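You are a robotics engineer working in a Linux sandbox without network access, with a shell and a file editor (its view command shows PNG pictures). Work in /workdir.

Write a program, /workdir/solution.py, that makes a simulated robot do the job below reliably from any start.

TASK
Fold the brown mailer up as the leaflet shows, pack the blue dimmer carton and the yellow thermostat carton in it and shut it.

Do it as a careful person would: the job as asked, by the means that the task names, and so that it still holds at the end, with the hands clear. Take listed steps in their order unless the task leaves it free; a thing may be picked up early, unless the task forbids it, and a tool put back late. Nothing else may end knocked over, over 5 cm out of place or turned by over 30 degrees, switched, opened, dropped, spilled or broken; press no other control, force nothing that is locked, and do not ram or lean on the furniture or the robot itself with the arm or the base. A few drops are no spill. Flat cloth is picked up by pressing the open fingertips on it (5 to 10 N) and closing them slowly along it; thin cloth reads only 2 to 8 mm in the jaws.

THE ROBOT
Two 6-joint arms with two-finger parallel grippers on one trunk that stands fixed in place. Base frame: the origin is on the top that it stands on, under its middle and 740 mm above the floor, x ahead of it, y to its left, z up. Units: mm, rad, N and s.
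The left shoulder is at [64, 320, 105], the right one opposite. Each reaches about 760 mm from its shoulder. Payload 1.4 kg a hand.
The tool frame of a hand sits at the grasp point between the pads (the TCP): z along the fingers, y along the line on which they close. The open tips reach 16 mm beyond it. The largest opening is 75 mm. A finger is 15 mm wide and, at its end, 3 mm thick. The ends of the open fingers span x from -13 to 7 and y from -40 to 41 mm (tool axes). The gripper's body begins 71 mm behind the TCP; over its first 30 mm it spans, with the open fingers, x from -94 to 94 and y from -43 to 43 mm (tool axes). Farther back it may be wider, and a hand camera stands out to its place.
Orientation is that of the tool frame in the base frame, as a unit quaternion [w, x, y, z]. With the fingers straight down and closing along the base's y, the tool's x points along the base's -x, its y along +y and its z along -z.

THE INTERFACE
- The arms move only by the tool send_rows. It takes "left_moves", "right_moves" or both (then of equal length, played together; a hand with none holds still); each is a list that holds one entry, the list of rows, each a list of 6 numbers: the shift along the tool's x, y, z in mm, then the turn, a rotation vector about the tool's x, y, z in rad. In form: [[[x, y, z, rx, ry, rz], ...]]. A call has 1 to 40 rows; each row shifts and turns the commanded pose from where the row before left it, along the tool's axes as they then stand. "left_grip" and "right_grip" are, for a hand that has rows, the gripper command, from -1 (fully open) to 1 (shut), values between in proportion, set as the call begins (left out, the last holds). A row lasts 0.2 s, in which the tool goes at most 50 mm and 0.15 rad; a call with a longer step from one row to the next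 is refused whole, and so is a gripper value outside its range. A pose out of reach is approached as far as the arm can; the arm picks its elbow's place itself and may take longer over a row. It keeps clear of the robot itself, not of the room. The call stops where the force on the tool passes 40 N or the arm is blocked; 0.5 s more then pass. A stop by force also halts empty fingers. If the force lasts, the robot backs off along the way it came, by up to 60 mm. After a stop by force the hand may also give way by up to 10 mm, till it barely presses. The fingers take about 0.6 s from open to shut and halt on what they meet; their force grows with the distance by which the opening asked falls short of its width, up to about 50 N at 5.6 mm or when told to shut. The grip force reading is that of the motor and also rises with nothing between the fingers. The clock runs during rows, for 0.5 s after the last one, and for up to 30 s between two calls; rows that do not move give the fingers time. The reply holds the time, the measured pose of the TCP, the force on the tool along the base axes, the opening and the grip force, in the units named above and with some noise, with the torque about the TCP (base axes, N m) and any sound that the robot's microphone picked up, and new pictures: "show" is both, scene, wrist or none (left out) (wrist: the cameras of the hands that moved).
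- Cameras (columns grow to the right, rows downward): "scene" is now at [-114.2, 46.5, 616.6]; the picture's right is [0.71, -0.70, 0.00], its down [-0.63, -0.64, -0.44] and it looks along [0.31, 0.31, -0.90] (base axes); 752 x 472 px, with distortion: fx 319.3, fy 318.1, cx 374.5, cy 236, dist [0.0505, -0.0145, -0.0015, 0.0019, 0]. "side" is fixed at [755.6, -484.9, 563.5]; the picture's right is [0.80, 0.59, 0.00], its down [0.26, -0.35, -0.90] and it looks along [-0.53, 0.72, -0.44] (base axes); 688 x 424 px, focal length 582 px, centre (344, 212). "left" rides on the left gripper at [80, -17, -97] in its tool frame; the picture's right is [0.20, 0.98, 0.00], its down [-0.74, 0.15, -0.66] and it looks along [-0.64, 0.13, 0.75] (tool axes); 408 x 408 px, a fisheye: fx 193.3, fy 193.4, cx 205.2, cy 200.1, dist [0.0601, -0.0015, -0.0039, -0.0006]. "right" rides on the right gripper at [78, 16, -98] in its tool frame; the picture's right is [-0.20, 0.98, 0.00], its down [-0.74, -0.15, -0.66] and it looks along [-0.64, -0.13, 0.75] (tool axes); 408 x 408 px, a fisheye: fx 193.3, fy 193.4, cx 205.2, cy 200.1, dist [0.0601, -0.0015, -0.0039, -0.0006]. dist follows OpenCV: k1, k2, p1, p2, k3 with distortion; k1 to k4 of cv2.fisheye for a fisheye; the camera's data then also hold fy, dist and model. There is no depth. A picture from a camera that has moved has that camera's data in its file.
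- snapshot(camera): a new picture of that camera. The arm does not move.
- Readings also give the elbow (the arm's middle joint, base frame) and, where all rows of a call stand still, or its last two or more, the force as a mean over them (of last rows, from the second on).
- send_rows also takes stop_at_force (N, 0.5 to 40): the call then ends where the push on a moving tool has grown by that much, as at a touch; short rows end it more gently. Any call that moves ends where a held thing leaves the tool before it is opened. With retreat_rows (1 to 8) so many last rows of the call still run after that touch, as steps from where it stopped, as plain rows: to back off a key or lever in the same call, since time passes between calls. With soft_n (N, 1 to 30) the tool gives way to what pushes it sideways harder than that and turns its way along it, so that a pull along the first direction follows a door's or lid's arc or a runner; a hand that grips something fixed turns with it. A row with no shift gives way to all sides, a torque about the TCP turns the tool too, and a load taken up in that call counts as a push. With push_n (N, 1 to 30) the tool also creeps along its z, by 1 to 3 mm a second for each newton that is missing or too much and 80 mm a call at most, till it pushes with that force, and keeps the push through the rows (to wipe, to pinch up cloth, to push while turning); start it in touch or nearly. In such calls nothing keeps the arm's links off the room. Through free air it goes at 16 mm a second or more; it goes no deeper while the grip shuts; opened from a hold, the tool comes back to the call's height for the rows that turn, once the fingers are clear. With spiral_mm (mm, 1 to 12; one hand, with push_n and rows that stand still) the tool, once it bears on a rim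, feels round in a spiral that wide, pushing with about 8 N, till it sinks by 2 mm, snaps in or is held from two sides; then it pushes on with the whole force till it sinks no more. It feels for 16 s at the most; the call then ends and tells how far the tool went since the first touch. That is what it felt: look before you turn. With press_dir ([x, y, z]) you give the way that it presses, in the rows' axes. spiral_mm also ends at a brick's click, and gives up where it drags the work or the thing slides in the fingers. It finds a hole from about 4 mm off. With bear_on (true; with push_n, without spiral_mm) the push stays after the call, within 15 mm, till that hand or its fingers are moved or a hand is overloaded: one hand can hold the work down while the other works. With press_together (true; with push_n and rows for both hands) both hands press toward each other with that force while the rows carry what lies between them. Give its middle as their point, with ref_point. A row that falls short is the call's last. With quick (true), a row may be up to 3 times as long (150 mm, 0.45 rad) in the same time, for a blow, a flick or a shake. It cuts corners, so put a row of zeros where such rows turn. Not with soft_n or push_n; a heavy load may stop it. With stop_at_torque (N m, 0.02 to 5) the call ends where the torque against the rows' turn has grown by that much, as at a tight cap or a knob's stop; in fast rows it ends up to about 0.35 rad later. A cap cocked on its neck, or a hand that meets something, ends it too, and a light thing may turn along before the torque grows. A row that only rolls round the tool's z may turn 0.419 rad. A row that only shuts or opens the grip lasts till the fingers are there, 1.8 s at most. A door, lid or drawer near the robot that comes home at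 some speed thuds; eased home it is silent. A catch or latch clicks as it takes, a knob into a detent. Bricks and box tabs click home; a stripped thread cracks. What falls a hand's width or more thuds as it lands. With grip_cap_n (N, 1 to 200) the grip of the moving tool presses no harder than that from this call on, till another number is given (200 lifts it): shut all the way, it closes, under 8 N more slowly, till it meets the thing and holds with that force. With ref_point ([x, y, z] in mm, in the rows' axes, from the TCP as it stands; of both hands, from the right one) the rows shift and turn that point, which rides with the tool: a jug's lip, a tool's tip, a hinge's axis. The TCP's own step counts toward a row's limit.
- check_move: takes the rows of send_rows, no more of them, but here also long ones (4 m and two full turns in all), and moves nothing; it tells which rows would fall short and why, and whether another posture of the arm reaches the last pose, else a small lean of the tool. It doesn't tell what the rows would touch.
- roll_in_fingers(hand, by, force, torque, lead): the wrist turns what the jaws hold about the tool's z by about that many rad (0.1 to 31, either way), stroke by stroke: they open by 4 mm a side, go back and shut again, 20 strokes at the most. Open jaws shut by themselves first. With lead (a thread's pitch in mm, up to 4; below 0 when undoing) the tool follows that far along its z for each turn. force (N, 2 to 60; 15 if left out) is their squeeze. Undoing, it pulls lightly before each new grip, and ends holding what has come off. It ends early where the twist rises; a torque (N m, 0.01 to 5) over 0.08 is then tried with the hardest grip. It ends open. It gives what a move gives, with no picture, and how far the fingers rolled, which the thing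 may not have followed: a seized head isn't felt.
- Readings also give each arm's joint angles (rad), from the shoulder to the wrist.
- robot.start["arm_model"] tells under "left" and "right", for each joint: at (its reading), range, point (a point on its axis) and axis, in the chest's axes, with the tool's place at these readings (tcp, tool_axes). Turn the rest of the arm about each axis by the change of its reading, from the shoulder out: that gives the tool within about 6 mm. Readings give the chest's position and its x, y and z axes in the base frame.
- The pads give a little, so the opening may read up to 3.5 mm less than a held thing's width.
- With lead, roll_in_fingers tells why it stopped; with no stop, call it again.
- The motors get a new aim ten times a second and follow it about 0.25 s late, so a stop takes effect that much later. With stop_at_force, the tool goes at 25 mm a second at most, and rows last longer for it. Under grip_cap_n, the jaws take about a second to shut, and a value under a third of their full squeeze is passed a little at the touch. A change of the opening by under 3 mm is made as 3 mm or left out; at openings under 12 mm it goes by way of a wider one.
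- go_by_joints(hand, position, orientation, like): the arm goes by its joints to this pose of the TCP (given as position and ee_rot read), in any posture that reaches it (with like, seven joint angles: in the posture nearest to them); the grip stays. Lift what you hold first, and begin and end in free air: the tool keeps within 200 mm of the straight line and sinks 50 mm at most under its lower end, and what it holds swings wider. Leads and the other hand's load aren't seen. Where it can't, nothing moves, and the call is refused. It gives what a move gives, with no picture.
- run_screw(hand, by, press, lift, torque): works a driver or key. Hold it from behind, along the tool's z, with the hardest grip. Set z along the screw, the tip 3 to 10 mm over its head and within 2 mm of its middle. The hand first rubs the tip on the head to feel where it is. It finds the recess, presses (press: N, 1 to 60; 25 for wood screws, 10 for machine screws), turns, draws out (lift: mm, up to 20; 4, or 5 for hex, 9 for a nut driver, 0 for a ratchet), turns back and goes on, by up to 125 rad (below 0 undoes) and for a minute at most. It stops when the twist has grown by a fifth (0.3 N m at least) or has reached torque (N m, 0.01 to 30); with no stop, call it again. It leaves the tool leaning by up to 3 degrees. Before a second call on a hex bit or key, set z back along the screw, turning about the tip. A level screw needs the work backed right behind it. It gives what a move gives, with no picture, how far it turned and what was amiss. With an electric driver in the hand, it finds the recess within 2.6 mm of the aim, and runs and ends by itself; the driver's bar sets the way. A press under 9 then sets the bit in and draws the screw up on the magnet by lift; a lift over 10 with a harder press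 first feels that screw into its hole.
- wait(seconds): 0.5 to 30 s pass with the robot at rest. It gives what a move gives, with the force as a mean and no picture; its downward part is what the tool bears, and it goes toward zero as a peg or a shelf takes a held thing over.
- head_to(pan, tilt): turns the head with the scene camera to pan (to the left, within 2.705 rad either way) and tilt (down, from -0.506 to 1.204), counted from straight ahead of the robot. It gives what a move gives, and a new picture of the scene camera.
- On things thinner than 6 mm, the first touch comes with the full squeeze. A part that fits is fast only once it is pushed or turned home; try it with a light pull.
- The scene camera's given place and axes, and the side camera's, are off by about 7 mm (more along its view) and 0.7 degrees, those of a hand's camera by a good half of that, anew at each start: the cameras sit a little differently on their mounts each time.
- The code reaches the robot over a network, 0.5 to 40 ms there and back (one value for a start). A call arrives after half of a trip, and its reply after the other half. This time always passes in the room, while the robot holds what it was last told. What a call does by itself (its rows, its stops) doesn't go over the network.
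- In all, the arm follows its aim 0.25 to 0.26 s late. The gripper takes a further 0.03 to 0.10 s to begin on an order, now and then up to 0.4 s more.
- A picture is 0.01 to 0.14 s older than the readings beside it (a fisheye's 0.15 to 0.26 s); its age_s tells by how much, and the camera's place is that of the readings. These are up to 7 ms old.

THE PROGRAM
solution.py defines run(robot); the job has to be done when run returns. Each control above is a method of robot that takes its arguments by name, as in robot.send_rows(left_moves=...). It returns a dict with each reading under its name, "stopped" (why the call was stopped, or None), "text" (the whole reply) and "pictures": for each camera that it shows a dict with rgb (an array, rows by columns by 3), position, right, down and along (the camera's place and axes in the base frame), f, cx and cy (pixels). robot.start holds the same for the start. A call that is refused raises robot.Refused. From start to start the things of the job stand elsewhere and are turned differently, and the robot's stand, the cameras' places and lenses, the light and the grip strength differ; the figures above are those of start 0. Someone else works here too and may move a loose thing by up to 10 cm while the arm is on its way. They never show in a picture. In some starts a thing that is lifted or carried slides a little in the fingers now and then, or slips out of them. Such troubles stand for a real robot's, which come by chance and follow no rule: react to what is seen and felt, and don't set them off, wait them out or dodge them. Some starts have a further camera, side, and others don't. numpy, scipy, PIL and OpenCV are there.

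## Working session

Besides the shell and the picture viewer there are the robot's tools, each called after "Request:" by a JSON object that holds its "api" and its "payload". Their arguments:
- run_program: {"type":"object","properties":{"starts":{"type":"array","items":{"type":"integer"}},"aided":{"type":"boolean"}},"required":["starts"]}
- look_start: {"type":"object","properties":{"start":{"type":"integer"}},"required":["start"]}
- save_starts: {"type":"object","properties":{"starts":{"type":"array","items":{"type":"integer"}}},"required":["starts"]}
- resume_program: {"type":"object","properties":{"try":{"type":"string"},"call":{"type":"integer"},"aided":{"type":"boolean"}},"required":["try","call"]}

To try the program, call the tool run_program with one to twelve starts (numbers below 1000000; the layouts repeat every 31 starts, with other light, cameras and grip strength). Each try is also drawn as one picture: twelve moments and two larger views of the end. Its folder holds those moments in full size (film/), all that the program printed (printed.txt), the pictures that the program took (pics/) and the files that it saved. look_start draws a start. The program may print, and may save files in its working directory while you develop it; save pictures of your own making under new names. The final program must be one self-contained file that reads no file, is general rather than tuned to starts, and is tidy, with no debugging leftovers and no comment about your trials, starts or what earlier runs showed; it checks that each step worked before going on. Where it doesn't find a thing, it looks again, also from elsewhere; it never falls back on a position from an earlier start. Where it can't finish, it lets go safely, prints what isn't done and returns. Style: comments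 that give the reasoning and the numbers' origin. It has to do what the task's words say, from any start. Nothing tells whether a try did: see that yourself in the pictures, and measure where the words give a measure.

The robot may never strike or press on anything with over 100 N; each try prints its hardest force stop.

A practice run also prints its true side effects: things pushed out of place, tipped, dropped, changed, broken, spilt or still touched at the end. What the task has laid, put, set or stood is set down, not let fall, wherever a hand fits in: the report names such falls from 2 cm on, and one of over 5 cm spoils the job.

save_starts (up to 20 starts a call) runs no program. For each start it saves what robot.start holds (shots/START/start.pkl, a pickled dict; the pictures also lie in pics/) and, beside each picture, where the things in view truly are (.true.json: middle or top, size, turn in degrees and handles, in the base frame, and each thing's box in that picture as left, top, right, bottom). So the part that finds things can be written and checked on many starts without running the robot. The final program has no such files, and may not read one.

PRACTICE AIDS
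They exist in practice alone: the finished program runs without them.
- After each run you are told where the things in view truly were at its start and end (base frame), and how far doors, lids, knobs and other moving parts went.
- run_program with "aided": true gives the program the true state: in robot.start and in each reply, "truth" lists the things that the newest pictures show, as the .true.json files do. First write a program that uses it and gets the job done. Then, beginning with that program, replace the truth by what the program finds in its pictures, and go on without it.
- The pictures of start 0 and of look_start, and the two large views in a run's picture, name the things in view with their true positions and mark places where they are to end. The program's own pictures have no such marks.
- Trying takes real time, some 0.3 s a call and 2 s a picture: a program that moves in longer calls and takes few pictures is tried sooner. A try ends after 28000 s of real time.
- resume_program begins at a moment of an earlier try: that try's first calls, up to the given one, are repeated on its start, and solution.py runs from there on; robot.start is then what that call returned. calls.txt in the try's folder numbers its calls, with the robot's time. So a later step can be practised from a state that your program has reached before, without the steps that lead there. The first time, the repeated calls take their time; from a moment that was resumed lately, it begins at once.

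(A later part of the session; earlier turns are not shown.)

```bash
cd /workdir; ls; wc -l src/*.py dev/*.py
```

```text
__pycache__
b.sh
dev
o.sh
pics
runs
shots
solution.py
src
start0
tmp
  189 src/a_geom.py
   56 src/b2_model.py
  115 src/b_flat.py
  144 src/c_arm.py
   72 src/d_cal.py
   57 src/e_drag.py
  161 src/f_fold.py
   18 dev/arm.py
   36 dev/cal0.py
   25 dev/cam.py
   15 dev/coll.py
   63 dev/common.py
   14 dev/e1.py
   27 dev/e2.py
   64 dev/fit0.py
   54 dev/h0.py
  175 dev/h1.py
   47 dev/harness.py
   24 dev/kin.py
   20 dev/sheet.py
   31 dev/x1.py
   41 dev/x2.py
    4 dev/x3.py
   20 dev/x3b.py
    4 dev/x4.py
   28 dev/x5.py
   37 dev/x6.py
   17 dev/x7.py
    9 dev/x8.py
   21 dev/x9.py
 1588 total
```

```bash
cd /workdir; cat src/a_geom.py src/b2_model.py src/c_arm.py
```

```text
import cv2
import numpy as np
from scipy.ndimage import map_coordinates
from scipy.optimize import least_squares

RAD = np.pi / 180
UP = np.array([0., 0., 1.])


class Trouble(Exception):
    """A step could not be done; the text says which."""


# ------------------------------------------------------------------ geometry

def vec(*a):
    return np.array(a, float)


def unit(v):
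    return np.asarray(v, float) / np.linalg.norm(v)


def rot(w):
    return cv2.Rodrigues(np.array(w, float))[0]


def rot_z(a):
    return rot([0, 0, a])


def rotvec(R):
    v = vec(R[2, 1] - R[1, 2], R[0, 2] - R[2, 0], R[1, 0] - R[0, 1]) / 2
    s, c = np.linalg.norm(v), (np.trace(R) - 1) / 2
    if c < -.9:
        return cv2.Rodrigues(R)[0][:, 0]
    return v * (np.arctan2(s, c) / s if s > 1e-9 else 1)


def from_quat(q):
    v = np.array(q[1:], float)
    return rot(unit(v) * 2 * np.arctan2(np.linalg.norm(v), q[0]))


def wrap(a):
    return (a + np.pi) % (2 * np.pi) - np.pi


def sind(a):
    return np.sin(np.asarray(a) * RAD)


def cosd(a):
    return np.cos(np.asarray(a) * RAD)


def tool(tilt, toward, camera):
    """Tool axes: the fingers lean by `tilt` from straight down so that their tips lead in the
    direction `toward`; the camera side (tool x) faces `camera`. All three are in degrees."""
    upright = rot_z(camera * RAD) @ np.diag([1., -1., -1.])
    return rot(vec(sind(toward), -cosd(toward), 0) * tilt * RAD) @ upright


# ------------------------------------------------------------------ the arms' kinematics
# Link lengths and ranges are those of robot.start["arm_model"]. The wrist axes are such that
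# the inverse has a closed form, so every row can be checked before it is sent.

JOINT_LOW = vec(-2.583, -1.536, .035, -1.536, -1.536, -2.059)
JOINT_HIGH = vec(3.019, 2.059, 3.054, 1.536, 1.536, 2.059)
JOINT_STIFFNESS = vec(80, 80, 80, 10, 10, 10) * 1e3      # N mm per rad, from sag under known pushes
WRIST_TO_TCP = vec(44, 0, 166.3)
TIP = vec(0, 0, 16)                      # middle of the fingertips, in tool axes


def forward(q, shoulder):
    a, b, c = np.cumsum(q[1:4])
    r = 20 + 264 * np.sin(a) + 245 * np.sin(b) - 60 * np.cos(b) + 74 * np.sin(c)
    z = 264 * np.cos(a) + 245 * np.cos(b) + 60 * np.sin(b) + 74 * np.cos(c)
    R = rot_z(q[0]) @ rot([0, c, 0]) @ rot([q[4], 0, 0]) @ rot_z(q[5])
    return shoulder + vec(r * np.cos(q[0]), r * np.sin(q[0]), z) + R @ WRIST_TO_TCP, R


def inverse(p, R, shoulder):
    """Joint angles for a TCP pose, and how far the arm is from being stretched out (100 mm as one)."""
    w = p - R @ WRIST_TO_TCP - shoulder
    q1 = np.arctan2(w[1], w[0])
    m = rot_z(-q1) @ R
    c = np.arctan2(m[0, 2], m[2, 2]) % (2 * np.pi)
    r, z = np.hypot(w[0], w[1]) - 20 - 74 * np.sin(c), w[2] - 74 * np.cos(c)
    fore, d = np.hypot(245, 60), np.hypot(r, z)
    e = np.arccos(np.clip((d * d - 264 ** 2 - fore ** 2) / (2 * 264 * fore), -1, 1))
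    a = np.arctan2(r, z) - np.arctan2(fore * np.sin(e), 264 + fore * np.cos(e))
    q3 = e + np.arctan2(60, 245)
    q = vec(q1, a, q3, c - a - q3, -np.arcsin(np.clip(m[1, 2], -1, 1)), np.arctan2(m[1, 0], m[1, 1]))
    return q, (510 - d) / 100


def to_segment(points, a, b):
    u = np.clip((points - a) @ (b - a) / ((b - a) @ (b - a)), 0, 1)
    return np.linalg.norm(points - a - u[:, None] * (b - a), axis=1)


# Balls round the hand's camera, rack ends, fingertips and wrist (tool axes, radius); their sizes and
# those of the robot's foot, upper arm and mast are fitted to what check_move refuses.
HAND_BALLS = vec([88, 0, -108, 20], [17, 0, -112, 20], [-79, 50, -72, 15], [-79, -50, -72, 15], [0, 35, -15, 24],
                 [0, -35, -15, 24], [-60, 0, -157, 40])


def body_gap(q, shoulder):
    """How far (mm) the hand is from its own arm and from the head's mast."""
    p, R = forward(q, shoulder)
    balls, out = HAND_BALLS[:, :3] @ R.T + p, vec(np.cos(q[0]), np.sin(q[0]), 0)
    pivot = shoulder + 20 * out
    elbow = pivot + 264 * (np.sin(q[1]) * out + np.cos(q[1]) * UP)
    rods = ((shoulder - 105 * UP, pivot, 54), (pivot, elbow, 45), (vec(25, 0, 0), vec(-181, 0, 612), 35))
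    return min((to_segment(balls, a, b) - HAND_BALLS[:, 3]).min() - radius for a, b, radius in rods)


# ------------------------------------------------------------------ cameras

class View:
    """A picture with its lens and the best known place of its camera."""

    def __init__(self, picture):
        self.rgb = picture['rgb']
        self.fisheye = picture.get('model') == 'fisheye'
        self.dist = picture['dist']
        self.focal = vec(picture['f'], picture.get('fy', picture['f']))
        self.centre = vec(picture['cx'], picture['cy'])
        u, _, v = np.linalg.svd(np.array([picture[k] for k in ('right', 'down', 'along')]).T)
        self.R, self.t = u @ v, np.array(picture['position'], float)
        self.smooth = cv2.GaussianBlur(self.rgb.astype(np.float32), (0, 0), .7)

    def project(self, points, shift=None):
        """Pixels of points; far outside the picture for those that the lens cannot see."""
        R, t = (self.R, self.t) if shift is None else self.shifted(shift)
        c, d = (np.asarray(points, float) - t) @ R, self.dist
        if self.fisheye:
            r = np.hypot(c[..., 0], c[..., 1]) + 1e-9
            angle = np.arctan2(r, c[..., 2])
            a2 = angle * angle
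            k = angle * (1 + a2 * (d[0] + a2 * (d[1] + a2 * (d[2] + a2 * d[3])))) / r
            x, y, seen = c[..., 0] * k, c[..., 1] * k, angle < 1.3
        else:
            z = np.maximum(c[..., 2], 1e-3)
            x, y = c[..., 0] / z, c[..., 1] / z
            r2 = x * x + y * y
            k, seen = 1 + r2 * (d[0] + r2 * (d[1] + r2 * d[4])), r2 < 2.6
            x, y = (x * k + 2 * d[2] * x * y + d[3] * (r2 + 2 * x * x),
                    y * k + d[2] * (r2 + 2 * y * y) + 2 * d[3] * x * y)
        return np.where(seen[..., None], np.stack([x, y], -1) * self.focal + self.centre, -1e4)

    def shifted(self, shift):
        """The camera's pose after a small move: three mm, then three turns as mm at 200 mm."""
        return rot(shift[3:] / 200) @ self.R, self.t + shift[:3]

    def move(self, shift):
        self.R, self.t = self.shifted(shift)

    def jacobian(self, points, normals):
        """How far the points' pixels go along `normals` for each part of a small camera move."""
        uv = self.project(points)
        return np.array([((self.project(points, e) - uv) * normals).sum(1) for e in np.eye(6) * .01]).T / .01

    def across(self, points, tangents, outward):
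        """Pixels of edge points and the edge's normals in the picture, pointing outward."""
        uv = self.project(points)
        along = self.project(points + tangents) - uv
        n = np.c_[along[:, 1], -along[:, 0]]
        n /= np.linalg.norm(n, axis=1)[:, None] + 1e-9
        return uv, n * np.sign(((self.project(points + outward) - uv) * n).sum(1))[:, None]


def sample(image, uv, outside=0.):
    return map_coordinates(image, [uv[..., 1], uv[..., 0]], order=1, cval=outside)


def profiles(image, uv, normals, reach, outside=0.):
    """The image across each edge point, at every half pixel up to `reach`."""
    s = np.arange(-reach, reach + .01, .5)
    return s, sample(image, uv[:, None] + normals[:, None] * s[:, None], outside)


def peaks(s, strength, least):
    """Where each profile's edge strength peaks (the centroid of the peak), and whether it does."""
    k, top = strength.argmax(1), strength.max(1)
    w = np.clip(strength - top[:, None] / 2, 0, None) * (abs(np.arange(len(s)) - k[:, None]) < 4)
    return (w * s).sum(1) / (w.sum(1) + 1e-9), (top > least) & (k > 0) & (k < len(s) - 1)


# ------------------------------------------------------------------ the hinged mailer

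def mirrored(half):
    return half + [(-x, y) for x, y in half[::-1]]


def panel_table():
    """name: (parent, a point of the crease, direction away from it, outline), all on the flat blank.
    Side panels are named with + or - for their side."""
    ear = [(90, 63), (145, 64.5), (145, 103.5), (119.5, 117.3), (90, 119.5)]
    table = {'floor': (None, (0, 0), (0, 1), mirrored([(93.3, -59), (93.3, 59)])),
             'front': ('floor', (0, -59), (0, -1), mirrored([(90, -121.3), (90, -59)])),
             'back': ('floor', (0, 59), (0, 1), mirrored([(90, 59), (90, 122)])),
             'lid': ('back', (0, 122), (0, 1), mirrored([(82.2, 122), (82.2, 236.2)])),
             'tuck': ('lid', (0, 236.2), (0, 1), mirrored([(77, 236.2), (77, 270), (74, 281), (66, 289), (55, 291.5)]))}
    for s, side in ((1, '+'), (-1, '-')):
        for name, parent, x, outline in (
                ('front ear', 'front', 90, [(x, -y) for x, y in ear]), ('back ear', 'back', 90, ear),
                ('outer', 'floor', 93.3, [(93.3, -60), (156.3, -60), (156.3, 60), (93.3, 60)]),
                ('top', 'outer' + side, 156.3, [(156.3, -58), (163.1, -56), (163.1, 56), (156.3, 58)]),
                ('inner', 'top' + side, 163.1, [(163.1, -56), (223, -53), (223, 53), (163.1, 56)]),
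                ('wing', 'lid', 82.2, [(82.2, 124), (100, 129), (116, 143.5), (128, 160), (135.5, 173), (135.5, 208),
                                       (82.2, 227.3)])):
            table[name + side] = (parent, (s * x, 0), (s, 0), [(s * x, y) for x, y in outline])
    return table


PANELS = panel_table()
MID = 1.5                                # the creases lie in the middle of the card


def panel_frames(angles):
    """For each panel the turn and shift that take its flat points to mailer axes; angles in degrees."""
    frames = {None: (np.eye(3), np.zeros(3))}
    for name, (parent, point, away, _) in PANELS.items():
        (R, t), point = frames[parent], vec(*point, MID)
        fold = rot(vec(away[1], -away[0], 0) * angles.get(name, 0) * RAD)
        frames[name] = (R @ fold, t + R @ (point - fold @ point))
    return frames


def on_panel(angles, name, x, y, z=MID):
    R, t = panel_frames(angles)[name]
    return R @ vec(x, y, z) + t


def springback(angle):
    """Where a crease comes to rest after it was folded this far: it gives for 15 degrees, then keeps 60 %."""
    return .6 * max(angle - 15, 0)


def crease_torque(angle, length):
    """N mm that hold a crease of this length at an angle beyond any that it had before."""
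    return .07 * length * (angle - springback(angle))


# ------------------------------------------------------------------ moving

class Arm:
    """One arm. A `pose` is (fingertip middle, tool axes) as they truly lie in the base frame."""

    def __init__(self, name, start):
        self.name, self.side = name, 1 if name == 'right' else -1
        self.shoulder = vec(60, -300 * self.side, 105)
        self.offset = np.zeros(9)              # true less read: six joint angles, the shoulder's place
        self.read(start)
        self.command = self.reading
        view = View(start['pictures'][name])
        p, R = self.reading
        self.given_mount = self.mount = (R.T @ view.R, R.T @ (view.t - p))

    def read(self, reply):
        if self.name + '_position' in reply:
            self.reading = (vec(*reply[self.name + '_position']), from_quat(reply[self.name + '_ee_rot']))
            self.force = vec(*reply.get(self.name + '_mean force', reply[self.name + '_wrist_force']))
            self.opening = reply[self.name + '_gripper_width']

    def joints(self, read=None):
        return inverse(*(read or self.reading), self.shoulder)[0]

    def true_tcp(self, q, offset):
        return forward(q + offset[:6], self.shoulder + offset[6:])

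    def pose_at(self, q):
        p, R = self.true_tcp(q, self.offset)
        return p + R @ TIP, R

    def pose(self):
        return self.pose_at(self.joints())

    def aim(self):
        return self.pose_at(self.joints(self.command))

    def solve(self, pose):
        """The joint readings that put the hand at a pose, and their room (rad) to the limits;
        200 mm between the hand and the robot's body count as one radian."""
        p, R = pose[0] - pose[1] @ TIP, pose[1]
        q, stretch = inverse(p, R, self.shoulder + self.offset[6:])
        q = q - self.offset[:6]
        return q, min((q - JOINT_LOW).min(), (JOINT_HIGH - q).min(), stretch, body_gap(q, self.shoulder) / 200)

    def room(self, poses):
        return min(self.solve(pose)[1] for pose in poses)

    def loaded(self, pose, force):
        """The pose to command so that the fingertips, at `pose`, press with `force` (N). The joints are
        springs; across the fingers the hand gives 5 mm for each newton, far too much to leave out."""
        q = self.solve(pose)[0]
        tip = self.pose_at(q)[0]
        torque = np.array([(self.pose_at(q + e)[0] - tip) @ force for e in np.eye(6) * 1e-4]) / 1e-4
        bend = torque / JOINT_STIFFNESS
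        # An arm that stays much over 100 mm behind its command counts as blocked.
        return self.pose_at(q + bend * min(1, 85 / (np.linalg.norm(self.pose_at(q + bend)[0] - tip) + 1e-9)))

    def camera_at(self, q, offset):
        p, R = self.true_tcp(q, offset)
        return R @ self.mount[0], p + R @ self.mount[1]


class Body:
    """Both arms and the cameras."""

    def __init__(self, robot):
        self.robot = robot
        self.left, self.right = self.arms = [Arm(name, robot.start) for name in ('left', 'right')]

    def take(self, reply):
        for arm in self.arms:
            arm.read(reply)
        return reply

    def move(self, paths, step=25, rest=1, grip=None, swing=False, **options):
        """Take each arm of `paths` through its poses, at `step` mm a row, then stand for `rest` rows.
        The way between two poses is straight, or by the joints with `swing`. Gives why it stopped, or None."""
        paths = {arm: list(p) if isinstance(p, list) else [p] for arm, p in paths.items()}
        legs = max(1, *map(len, paths.values()))
        paths = {arm: ([arm.aim()] + p + (p[-1:] or [arm.aim()]) * legs) for arm, p in paths.items()}
        track = {arm: [] for arm in paths}
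        for k in range(legs):
            n = max(max(np.linalg.norm(p[k + 1][0] - p[k][0]) / step * (1.25 if swing else 1),
                        np.linalg.norm(rotvec(p[k][1].T @ p[k + 1][1])) / .11) for p in paths.values())
            parts = np.linspace(0, 1, max(1, int(np.ceil(n))) + 1)[1:]
            for arm, p in paths.items():
                (a, A), (b, B) = p[k], p[k + 1]
                if swing:
                    qa, (qb, room) = arm.solve((a, A))[0], arm.solve((b, B))
                    solved = [(qa + (qb - qa) * u, room) for u in parts]
                else:
                    solved = [arm.solve((a + (b - a) * u, A @ rot(rotvec(A.T @ B) * u))) for u in parts]
                if min(room for _, room in solved) < .003:
                    raise Trouble(f'the {arm.name} hand cannot reach {b.round()}')
                track[arm] += [forward(q, arm.shoulder) for q, _ in solved]
        for arm in track:
            track[arm] += track[arm][-1:] * rest
        for arm, width in (grip or {}).items():
            options[arm.name + '_grip'] = float(np.clip(1 - width / 37.5, -1, 1))
        return self.send(track, options)

    def send(self, track, options):
        count = len(next(iter(track.values())))
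        for first in range(0, count, 40):
            for arm, poses in track.items():
                rows = []
                for p, R in poses[first:first + 40]:
                    p0, R0 = arm.command
                    rows.append(np.r_[R0.T @ (p - p0), rotvec(R0.T @ R)].round(6).tolist())
                    arm.command = (p, R)
                options[arm.name + '_moves'] = [rows]
            reply = self.take(self.robot.send_rows(**options))
            stop = reply['stopped'] or ('out of reach' in reply['text'] and 'out of reach')
            if stop:
                for arm in self.arms if reply['stopped'] else track:      # a stop unloads both arms
                    arm.command = arm.reading
                return stop
        return None

    def touch(self, poses):
        """Lower hands till they bear on what should lie right under them at `poses`, and correct the arms'
        heights by it: pictures fix the height only to 4 mm, more than the card is thick."""
        def lowered(by):
            return {arm: (p - by * UP, R) for arm, (p, R) in poses.items()}

        self.move(lowered(-8), step=12, rest=0)
        for depth in (10, 16):
            self.move(lowered(depth), step=5, rest=2)
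            # A free hand rests within 2 mm of its aim; 4.5 mm above it, it presses with about 5 N.
            landed = [arm for arm in poses if arm.pose()[0][2] - arm.aim()[0][2] > 4.5]
            if len(landed) == len(poses):
                break
        for arm in landed:
            arm.offset[8] -= arm.pose()[0][2] - poses[arm][0][2]
        return landed

    def hand_view(self, arm):
        """A new picture of a hand's camera, placed by the calibrated arm."""
        view = View(self.robot.snapshot(camera=arm.name)['pictures'][arm.name])
        view.R, view.t = arm.camera_at(arm.joints(), arm.offset)
        return view
```

```bash
cd /workdir; cat src/b_flat.py src/d_cal.py src/e_drag.py src/f_fold.py
```

```text
# ------------------------------------------------------------------ the flat blank
# Mailer axes: origin under the middle of the floor panel, X along the front wall, Y toward the
# lid. Sizes (mm) are measured on the blank; the card is 3 mm thick.

# Free edges of the +X half; None breaks the line at slits and tabs, which show badly.
OUTLINE = [(10, -121.3), (90, -121.3), None, (91, -119.5), (119.5, -117.3), (145, -103.5), (145, -64.5), None,
           (147, -60), (156, -60), None, (163, -56), (223, -53), (223, -42), None, (223, -18), (223, 18), None,
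           (223, 42), (223, 53), (163, 56), None, (156, 60), (147, 60), None, (145, 64.5), (145, 103.5),
           (119.5, 117.3), None, (100, 129), (116, 143.5), (128, 160), (135.5, 173), (135.5, 208), (83, 227), None,
           (77, 238), (77, 270), (74, 281), (66, 289), (55, 291.5), (0, 291.5)]
SLOTS = [(84.2, 18), (84.2, 43), (89.3, 43), (89.3, 18), (84.2, 18), None,
         (84.2, -43), (84.2, -18), (89.3, -18), (89.3, -43), (84.2, -43)]


def edge_points(line, spacing=4):
    """Points and outward normals along a line of the +X half and its mirror image."""
    out = []
    for a, b in zip(line, line[1:]):
        if a and b:
            a, b = vec(*a, 0), vec(*b, 0)
            n = max(1, int(np.linalg.norm(b - a) / spacing))
            out += [np.r_[a + (b - a) * (i + .5) / n, np.cross(unit(b - a), UP)] for i in range(n)]
    out = np.vstack([out, np.array(out) * [-1, 1, 1, -1, 1, 1]])
    return out[:, :3], out[:, 3:]


RIM, WITH_SLOTS = edge_points(OUTLINE), edge_points(OUTLINE + [None] + SLOTS)


def placed(pose, points):
    """Base-frame places of points given in mailer axes; pose is (x, y, yaw)."""
    return np.asarray(points, float) @ rot_z(pose[2]).T + vec(pose[0], pose[1], 0)


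def redness(view):
    """log(R/G): above 0.1 on card, below -0.06 on the green top, whatever the shade."""
    return np.log((view.smooth[..., 0] + 6) / (view.smooth[..., 1] + 6))


def cardness(view):
    """+1 on card, -1 on the green top, 0 on whatever else may hide either."""
    red, (r, g, b) = redness(view), np.moveaxis(view.smooth + 6, 2, 0)
    return ((red > .1) & (red < .5) & (g > b * 1.05) & (g > 35)) * 1. - ((red < -.06) & (g > b) & (g > 35))


def outline_probes(depth):
    """Points (mailer axes) `depth` inside and outside the blank's outline, and +1 or -1 for each."""
    points, out = RIM[0][::2], RIM[1][::2]
    return np.vstack([points - out * depth, points + out * depth]), np.repeat([1., -1.], len(points))


def aim_camera(view, pose):
    """Turn a hand's camera, which may be read 10 degrees wrong, to where the blank's outline matches best."""
    card, (points, signs) = cv2.GaussianBlur(cardness(view), (0, 0), 2), outline_probes(7)
    points, span = placed(pose, points), np.arange(-12, 13, 1.5)
    turns = [np.r_[0, 0, 0, view.R @ vec(a, b, c) * RAD * 200] for a in span for b in span for c in (-6, -3, 0, 3, 6)]
    view.move(max(turns, key=lambda turn: sample(card, view.project(points, turn)) @ signs))


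def fit_camera(view, pose, reaches=(12, 7, 4, 3, 2.5)):
    """Move a view's camera till the flat blank at `pose` lies on its outline in the picture.
    Gives the information matrix of that camera pose, or None where too little shows."""
    red, turn = redness(view), rot_z(pose[2])
    for reach in reaches:
        flat, out = RIM if reach > 5 else WITH_SLOTS
        points, out = placed(pose, flat), out @ turn.T
        points[:, 2] = np.where(((view.t - points) * out).sum(1) > 0, 0, 3)   # near edges show their foot
        uv, n = view.across(points, np.cross(UP, out), out)
        s, v = profiles(red, uv, n, reach + 2)
        lit = profiles(view.smooth[..., 1], uv, n, reach + 2)[1] > 30
        step = (v[:, 2:-6] - v[:, 6:-2]) * (v[:, :-8] > .1) * (v[:, 8:] < -.06) * lit[:, 8:]
        d, ok = peaks(s[4:-4], step, .1)
        if ok.sum() < 40:
            return None
        points, n, goal = points[ok], n[ok], (uv + n * d[:, None])[ok]
        for _ in range(4):
            miss, J = ((view.project(points) - goal) * n).sum(1), view.jacobian(points, n)
            w = 1 / (1 + (miss / (reach / 4)) ** 2)
            info = J.T @ (J * w[:, None])
            view.move(-np.linalg.solve(info + np.eye(6) * 1e-3, J.T @ (w * miss)))
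    return info if (abs(miss) < 1).sum() > 60 and np.median(abs(miss)) < .5 else None


def finger_edges():
    """Points, tangents and outward normals (tool axes) of the open fingers' outline as their camera sees it."""
    outer, inner = np.arange(12., -47, -2), np.arange(12., -23, -2)
    lines = [(np.c_[0 * outer + 6, np.interp(outer, [-48, -12, 13], [59.1, 44.15, 39.7]), outer], 1),
             (np.c_[np.interp(inner, [-24, -8, 0, 6, 13], [-35.1, -23.9, -18.4, -13, -6.7]), 0 * inner + 37.5, inner], -1)]
    half = np.vstack([np.c_[p, np.gradient(p, axis=0), np.tile([0, out, 0], (len(p), 1))] for p, out in lines])
    both = np.vstack([half, half * np.tile([1, -1, 1], 3)])
    return both[:, :3], both[:, 3:6], both[:, 6:]


def fit_mount(views, R, t):
    """A hand camera's true pose in tool axes, from where the open fingers show in its pictures.
    The given pose (R, t) is off by some 3.5 mm and 0.3 degrees, which sets the weights."""
    view, (points, tangents, out) = views[0], finger_edges()
    grey = np.max([v.smooth.mean(2) for v in views], 0)      # only the fingers are dark in all
    kept, view.R, view.t = (view.R, view.t), R, t
    total, prior = np.zeros(6), np.diag(vec(7, 7, 7, 1.7, 1.7, 1.7) ** -2.)
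    for reach in (14, 10, 7, 5, 4, 3, 2.5, 2.5):
        uv, n = view.across(points, tangents, out)
        s, v = profiles(grey, uv, n, reach + 1)
        d, ok = peaks(s[2:-2], (v[:, 4:] - v[:, :-4]) * (v[:, :-4] < 100), 14)
        goal = uv + n * d[:, None]
        for _ in range(3):
            miss, J = ((view.project(points) - goal) * n).sum(1), view.jacobian(points, n)
            w = ok / (1 + (miss / (reach / 5)) ** 2) / 6
            shift = -np.linalg.solve(J.T @ (J * w[:, None]) + prior, J.T @ (w * miss) + prior @ total)
            total += shift
            view.move(shift)
    mount, (view.R, view.t) = (view.R, view.t), kept
    return mount if (ok & (abs(miss) < 1)).mean() > .6 else (R, t)


# ------------------------------------------------------------------ calibration on the flat blank

AHEAD = vec(0, .46, 1.28, 1.40, 0, 0)     # joint angles: the hand points down, 340 mm ahead


class Survey:
    """Finds the arms' joint offsets and the head camera's true place from pictures of the flat
    blank: it is a large, flat target of known shape that every camera can see."""

    def __init__(self, body):
        self.body, self.poses, self.looks = body, [], []
        self.head_shift = np.zeros(6)

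    def add(self, view, arm=None, q=None):
        """Enter a picture of the blank at its newest place. Tells whether the outline was found."""
        given = (view.R, view.t) if arm is None else None
        if arm is None:
            view.move(self.head_shift)
        pose = self.poses[-1]
        info = fit_camera(view, pose)
        if info is None:
            return False
        # Edges are found to some 0.7 px; the joints' play lets a hand's camera wander by 1.2 mm more.
        spread = np.linalg.inv(info + np.eye(6) * 1e-4) * .5 + np.eye(6) * (1.5 if arm else .1)
        back = rot_z(-pose[2])
        self.looks.append((arm, q, given, len(self.poses) - 1, back @ view.R, back @ (view.t - placed(pose, [0, 0, 0])),
                           np.linalg.cholesky(np.linalg.inv(spread)).T))
        return True

    def solve(self):
        arms = self.body.arms

        def misfit(x):
            offsets, head, poses = x[:18].reshape(2, 9), x[18:24], x[24:].reshape(-1, 3)
            out = [head / [7, 7, 7, 2.5, 2.5, 2.5], ((poses - self.poses) / [50, 50, .2]).ravel()]
            for arm, offset in zip(arms, offsets):
                # The hand lies 2 to 6 degrees off its reading, yet straight ahead only some millimetres.
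                drift = arm.true_tcp(AHEAD, offset)[0] - forward(AHEAD, arm.shoulder)[0]
                out += [offset[:6] / RAD / [.6, .6, .6, 3.5, 3.5, 3.5], drift / 5]
            for arm, q, given, k, R, t, weight in self.looks:
                if arm:
                    A, a = arm.camera_at(q, offsets[arms.index(arm)])
                else:
                    A, a = rot(head[3:] / 200) @ given[0], given[1] + head[:3]
                miss = weight @ np.r_[a - placed(poses[k], t), rotvec(A @ (rot_z(poses[k, 2]) @ R).T) * 200]
                out.append(miss / (1 + miss @ miss / 25) ** .25)      # a wrong match counts for less
            return np.concatenate(out)

        x = np.r_[arms[0].offset, arms[1].offset, self.head_shift, np.ravel(self.poses)]
        x = least_squares(misfit, x, x_scale='jac', max_nfev=15).x
        arms[0].offset, arms[1].offset, self.head_shift = x[:9], x[9:18], x[18:24]
        self.poses = list(x[24:].reshape(-1, 3))

    def survey(self, arm, poses):
        """Picture the blank from several poses of one hand, whose fingers are open."""
        views = []
        for pose in poses:
            self.body.move({arm: pose}, swing=True, rest=2, grip={arm: 75})
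            views.append((self.body.hand_view(arm), arm.joints()))
        if arm.mount is arm.given_mount:
            arm.mount = fit_mount([view for view, _ in views], *arm.mount)
        found = 0
        for view, q in views:
            view.R, view.t = arm.camera_at(q, arm.offset)
            if sum(look[0] is arm for look in self.looks) < 2:
                aim_camera(view, self.poses[-1])
            if self.add(view, arm, q):
                found += 1
                self.solve()
        return found



# ------------------------------------------------------------------ sliding the blank

# Places on the blank (mailer axes) where a fingertip can bear without covering a crease.
PRESS_POINTS = [vec(s * x, y, 4) for x, y in ((0, -90), (65, -90), (0, 0), (60, 0), (125, 0), (190, 0), (65, 90), (0, 180),
                                              (55, 180), (0, 260)) for s in ((1, -1) if x else (1,))]
PIVOT = vec(0, 35, 0)                    # about the middle of the blank's area
TOP_FRICTION = .55                       # of card on the top, from the force that makes it slide


def between(a, b, u):
    """The blank's pose at the part `u` of a slide from a to b: it turns evenly about its middle."""
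    yaw = a[2] + wrap(b[2] - a[2]) * u
    middle = placed(a, PIVOT) * (1 - u) + placed(b, PIVOT) * u
    return np.r_[(middle - rot_z(yaw) @ PIVOT)[:2], yaw]


def bearing_pose(arm, point, turn):
    """Fingertips on a point, leaning the more the farther it is; the camera is `turn` from facing the shoulder."""
    out = point - arm.shoulder
    azimuth = np.arctan2(out[1], out[0]) / RAD
    return point, tool(np.clip((np.hypot(*out[:2]) - 250) / 5, 10, 45), azimuth, azimuth + 180 + arm.side * turn)


def plan_stroke(body, a, b, supported):
    """For each hand the poses in which it follows a point of the blank from a to b, or None if there are none."""
    options = []
    for arm in body.arms:
        options.append([])
        for point in PRESS_POINTS:
            way = [placed(between(a, b, u), point) for u in np.linspace(0, 1, 7)]
            if all(map(supported, way)):
                paths = [[bearing_pose(arm, p, turn) for p in way] for turn in (0, 45, 90)]
                rooms = [arm.room(path[::3] + [(p + 45 * UP, R) for p, R in path[::6]]) for path in paths]
                if max(rooms) > .06:
                    options[-1].append((min(max(rooms), .2), np.array(way), paths[np.argmax(rooms)]))
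    # Far apart, the fingertips turn the blank without slipping; side by side, the arms do not cross.
    pairs = [(min(l[0], r[0]) * 500 + min(np.linalg.norm(l[1][0] - r[1][0]), 300), l[2], r[2])
             for l in options[0] for r in options[1]
             if (l[1] - r[1])[:, 1].min() > 120 and np.linalg.norm(l[1][0] - r[1][0]) > 200]
    return dict(zip(body.arms, max(pairs, key=lambda pair: pair[0])[1:])) if pairs else None


def stroke(body, paths, press=7):
    """Bear on the blank with both shut hands and slide it along their paths."""
    body.move({arm: (path[0][0] + 45 * UP, path[0][1]) for arm, path in paths.items()}, swing=True,
              grip=dict.fromkeys(paths, 0))
    body.touch({arm: path[0] for arm, path in paths.items()})
    pulled = {}
    for arm, path in paths.items():
        moves = np.gradient([p for p, _ in path], axis=0)
        pulls = moves / np.maximum(np.linalg.norm(moves, axis=1), 2)[:, None] * TOP_FRICTION
        pulled[arm] = [arm.loaded(pose, (pull - UP) * press) for pose, pull in zip(path, pulls)]
    body.move(pulled, step=18)
    # The sideways strain is let out first, or the fingers would flick the blank as they leave it.
    body.move({arm: [arm.pose(), (arm.pose()[0] + 45 * UP, path[-1][1])] for arm, path in paths.items()})


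# ------------------------------------------------------------------ folding

class Rehearsal:
    """Stands in for the Body, moves nothing, and notes the least room that a step leaves to the joints."""

    def __init__(self, body, enough=-9):
        self.arms, self.enough, self.room, self.tightest = body.arms, enough, 9, None

    def move(self, paths, **_):
        for arm, poses in paths.items():
            for pose in poses if isinstance(poses, list) else [poses]:
                room = arm.solve(pose)[1]
                if room < self.room:
                    self.room, self.tightest = room, (arm, pose)
        if self.room < self.enough:
            raise Trouble('no room')

    def touch(self, poses):
        self.move(poses)
        return list(poses)


class Work:
    """Two hands at the mailer. Steps are written in mailer axes for one choice of the hands; side = -1 mirrors
    them. An attitude is (tilt, toward, camera, pitch): the first three as for tool(), and by the pitch the
    fingertips swing away from the camera's side. The worker's points are those of its trailing fingertip."""

    def __init__(self, body, pose, side):
        self.body, self.pose, self.side, self.opening = body, pose, side, 0
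        self.holder, self.worker = body.arms[::side]
        self.axes = rot_z(pose[2]) @ np.diag([side, 1, 1])

    def at(self, point, attitude, opening=0):
        tilt, toward, camera, pitch = attitude
        toward, camera = (90 + self.side * (a - 90) for a in (toward, camera))
        R = rot_z(self.pose[2]) @ tool(tilt, toward, camera) @ rot([0, -pitch * RAD, 0])
        ahead = R[:, 1] * np.sign(R[:, 1] @ rot_z(self.pose[2] + toward * RAD)[:, 0])
        return placed(self.pose, [0, 0, 0]) + self.axes @ point + ahead * opening / 2, R

    def aim(self, point, attitude, force=None):
        pose = self.at(point, attitude, self.opening)
        return pose if force is None else self.worker.loaded(pose, self.axes @ force)

    def tip(self):
        """Where the worker's fingertips are, in mailer axes."""
        return self.axes.T @ (self.worker.pose()[0] - placed(self.pose, [0, 0, 0]))

    def go(self, *waypoints, opening=None, **options):
        """Take the worker through waypoints: (point, attitude) or (point, attitude, force)."""
        if opening is not None:
            self.opening, options['grip'] = opening, {self.worker: opening}
        return self.body.move({self.worker: [self.aim(*w) for w in waypoints]}, **options)

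    def begin(self, holder, worker, opening=0):
        """Bring both hands to their first waypoints."""
        self.opening = opening
        self.body.move({self.holder: self.at(*holder), self.worker: self.aim(*worker)}, swing=True,
                       grip={self.holder: 0, self.worker: opening})

    def hold(self, point, attitude, force):
        """Set the holder's fingertips on the card from right above and bear on it."""
        self.held = pose = self.at(point, attitude)
        self.body.move({self.holder: self.at(point + 8 * UP, attitude)}, step=15, rest=0)
        self.body.move({self.holder: [pose, self.holder.loaded(pose, self.axes @ force)]}, step=7)

    def let_go(self, *waypoints):
        self.body.move({self.holder: [self.held] + [self.at(*w) for w in waypoints]})


def prise(work, hinge, away, length, attitude, angle, push, lift):
    """Lift a flap that lies flat by its bare edge, far enough to leave it standing a little open. No fingertip
    fits under the card, so it is pushed against the edge, thrice as hard as it has to lift, and holds by friction."""
    def edge(a, push, lift, inward=0):
        ray, normal = away * cosd(a) + UP * sind(a), UP * cosd(a) - away * sind(a)
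        return hinge + ray * (length + 2 - inward) + UP, attitude, normal * lift - ray * push

    before = hinge + away * (length + 14) + UP
    for _ in range(4):
        work.body.touch({work.worker: work.aim(before, attitude)})
        # It slides up to the edge while it bears on the table, so that it meets the edge at its very foot.
        work.go((before, attitude, -4 * UP), edge(0, 4, -4, 8), edge(0, push, -4), step=8)
        work.go(*(edge(a, push, lift) for a in np.linspace(0, angle, 4)[1:]), step=14)
        # Had it slipped off, the push would have carried the hand some 4 mm a newton past the edge.
        held = np.linalg.norm(work.tip() - hinge) > length - work.opening / 2 - 2 * push
        work.body.note(f'lifted {held} {np.linalg.norm(work.tip() - hinge) - length:.0f}')
        back = [edge(angle - 8, 0, 0)] if held else [(edge(angle + 15, 0, 0)[0], attitude)]
        work.go(*back, (edge(angle - 8, 0, 0, -20)[0], attitude), (before + 8 * away + 25 * UP, attitude), step=20)
        if held:
            return


def wall_point(hinge, away, angle, radius, force=0):
    """A fingertip on the outside of a wall folded to `angle`, and its push."""
    ray, normal = away * cosd(angle) + UP * sind(angle), UP * cosd(angle) - away * sind(angle)
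    return hinge + MID * UP + ray * radius - normal * 3, normal * force


def break_back_crease(work):
    """Bend the back wall's crease for the first time, by lifting the floor at the front wall's edge. A crease is
    weaker once it has been bent; lifted from the lid's end instead, the lid's own crease would give first."""
    work.holder, work.worker = work.worker, work.holder
    on_wall, steep, upright = vec(20, 92, 4), (15, -90, 0, 5), (4, 90, 0, 1)
    work.begin((on_wall + 45 * UP, steep), (vec(28, -150, 45), upright))
    work.hold(on_wall, steep, vec(0, -5, -26))
    prise(work, vec(28, 59, 0), vec(0, -1, 0), 180.3, upright, 34, 11, 3)
    work.body.note('prised')
    work.let_go((on_wall + 70 * UP, steep))


def raise_back_wall(work):
    """Crease the back wall. It has no free edge, so the hand takes the lid by the tuck and swings all three up,
    which leaves room under the lid to push the wall itself."""
    away, hinge, low = vec(0, 1, 0), vec(0, 59, 0), (52, -90, 0, 14)
    on_floor, leaning = vec(0, -15, 5), (50, 90, 0, 0)

    def swung(a, radius):
        return hinge + MID * UP + vec(0, cosd(a), sind(a)) * radius, (min(90 - a, 54), -90, 0, min(14 + a / 2, 30))

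    work.begin((on_floor + 60 * UP, leaning), (vec(0, 300, 75), (40, -90, 0, 20)), 50)
    work.hold(on_floor, leaning, vec(0, 5, -20))
    work.go((vec(0, 315, 30), low), (vec(0, 308, 7), low), (vec(0, 270, 7), low), step=12, rest=0)
    work.go(swung(12, 208), swung(24, 206), swung(36, 205), swung(36, 186), step=16)
    work.body.note('under')
    work.go(swung(38, 186), opening=0, rest=3)
    work.body.note('gripped')
    work.go(*(swung(a, 187) for a in (50, 65, 80, 95)), step=20)
    work.body.note('swung')
    work.go(*(swung(a, 186) for a in (80, 65, 50)), step=25, rest=0)
    work.go(swung(48, 186), opening=40, rest=2)
    work.go(swung(46, 255), (vec(0, 290, 110), (48, -90, 0, 25)))
    work.body.note('released')
    work.go((vec(0, 250, 40), low), (vec(0, 130, 22), low), (vec(0, 90, 40), low), (wall_point(hinge, away, 88, 48)[0], low),
            opening=0, step=18)
    work.body.note('lifted')
    push = [wall_point(hinge, away, a, 46, force) for a, force in ((110, 4), (130, 6), (145, 11))]
    work.go(*((p, (tilt, -90, 0, 14), f) for (p, f), tilt in zip(push, (52, 45, 38))), step=10, rest=2)
    work.body.note('pushed')
    work.go((push[0][0], low), (vec(0, 110, 45), low), (vec(0, 215, 50), low))
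    work.let_go((on_floor + vec(0, -30, 22), leaning), (on_floor + vec(0, -110, 70), leaning))


def raise_front_wall(work):
    """Crease the front wall. The hands swap their parts; the holder stands between the two walls."""
    work.holder, work.worker = work.worker, work.holder
    away, hinge, upright, low = vec(0, -1, 0), vec(-45, -59, 0), (4, 90, 0, 1), (45, 90, 0, 4)
    on_floor, steep = vec(35, 18, 4), (15, 180, 0, 0)
    work.begin((on_floor + vec(20, -20, 95), steep), (vec(28, -150, 45), upright), 30)
    work.hold(on_floor, steep, vec(0, -4, -26))
    prise(work, vec(28, -59, 0), away, 62.3, upright, 32, 12, 5)
    work.body.note('prised')
    work.go((vec(-45, -140, 20), low), step=20, rest=0)
    work.body.touch({work.worker: work.aim(vec(-45, -135, 2), low)})
    work.go((vec(-45, -135, 2), low, -2 * UP), (vec(-45, -110, 2), low, vec(0, 3, -2)), step=7)
    work.body.note('under')
    push = [wall_point(hinge, away, a, 46, force) for a, force in ((30, 3), (60, 3), (90, 3), (120, 4), (145, 11))]
    work.go(*((p, low, f) for p, f in push), step=10, rest=2)
    work.body.note('pushed')
    work.go((push[3][0], low), (vec(-45, -100, 55), low), (vec(-45, -120, 90), low))
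    work.let_go((on_floor + vec(20, -20, 95), steep))
```

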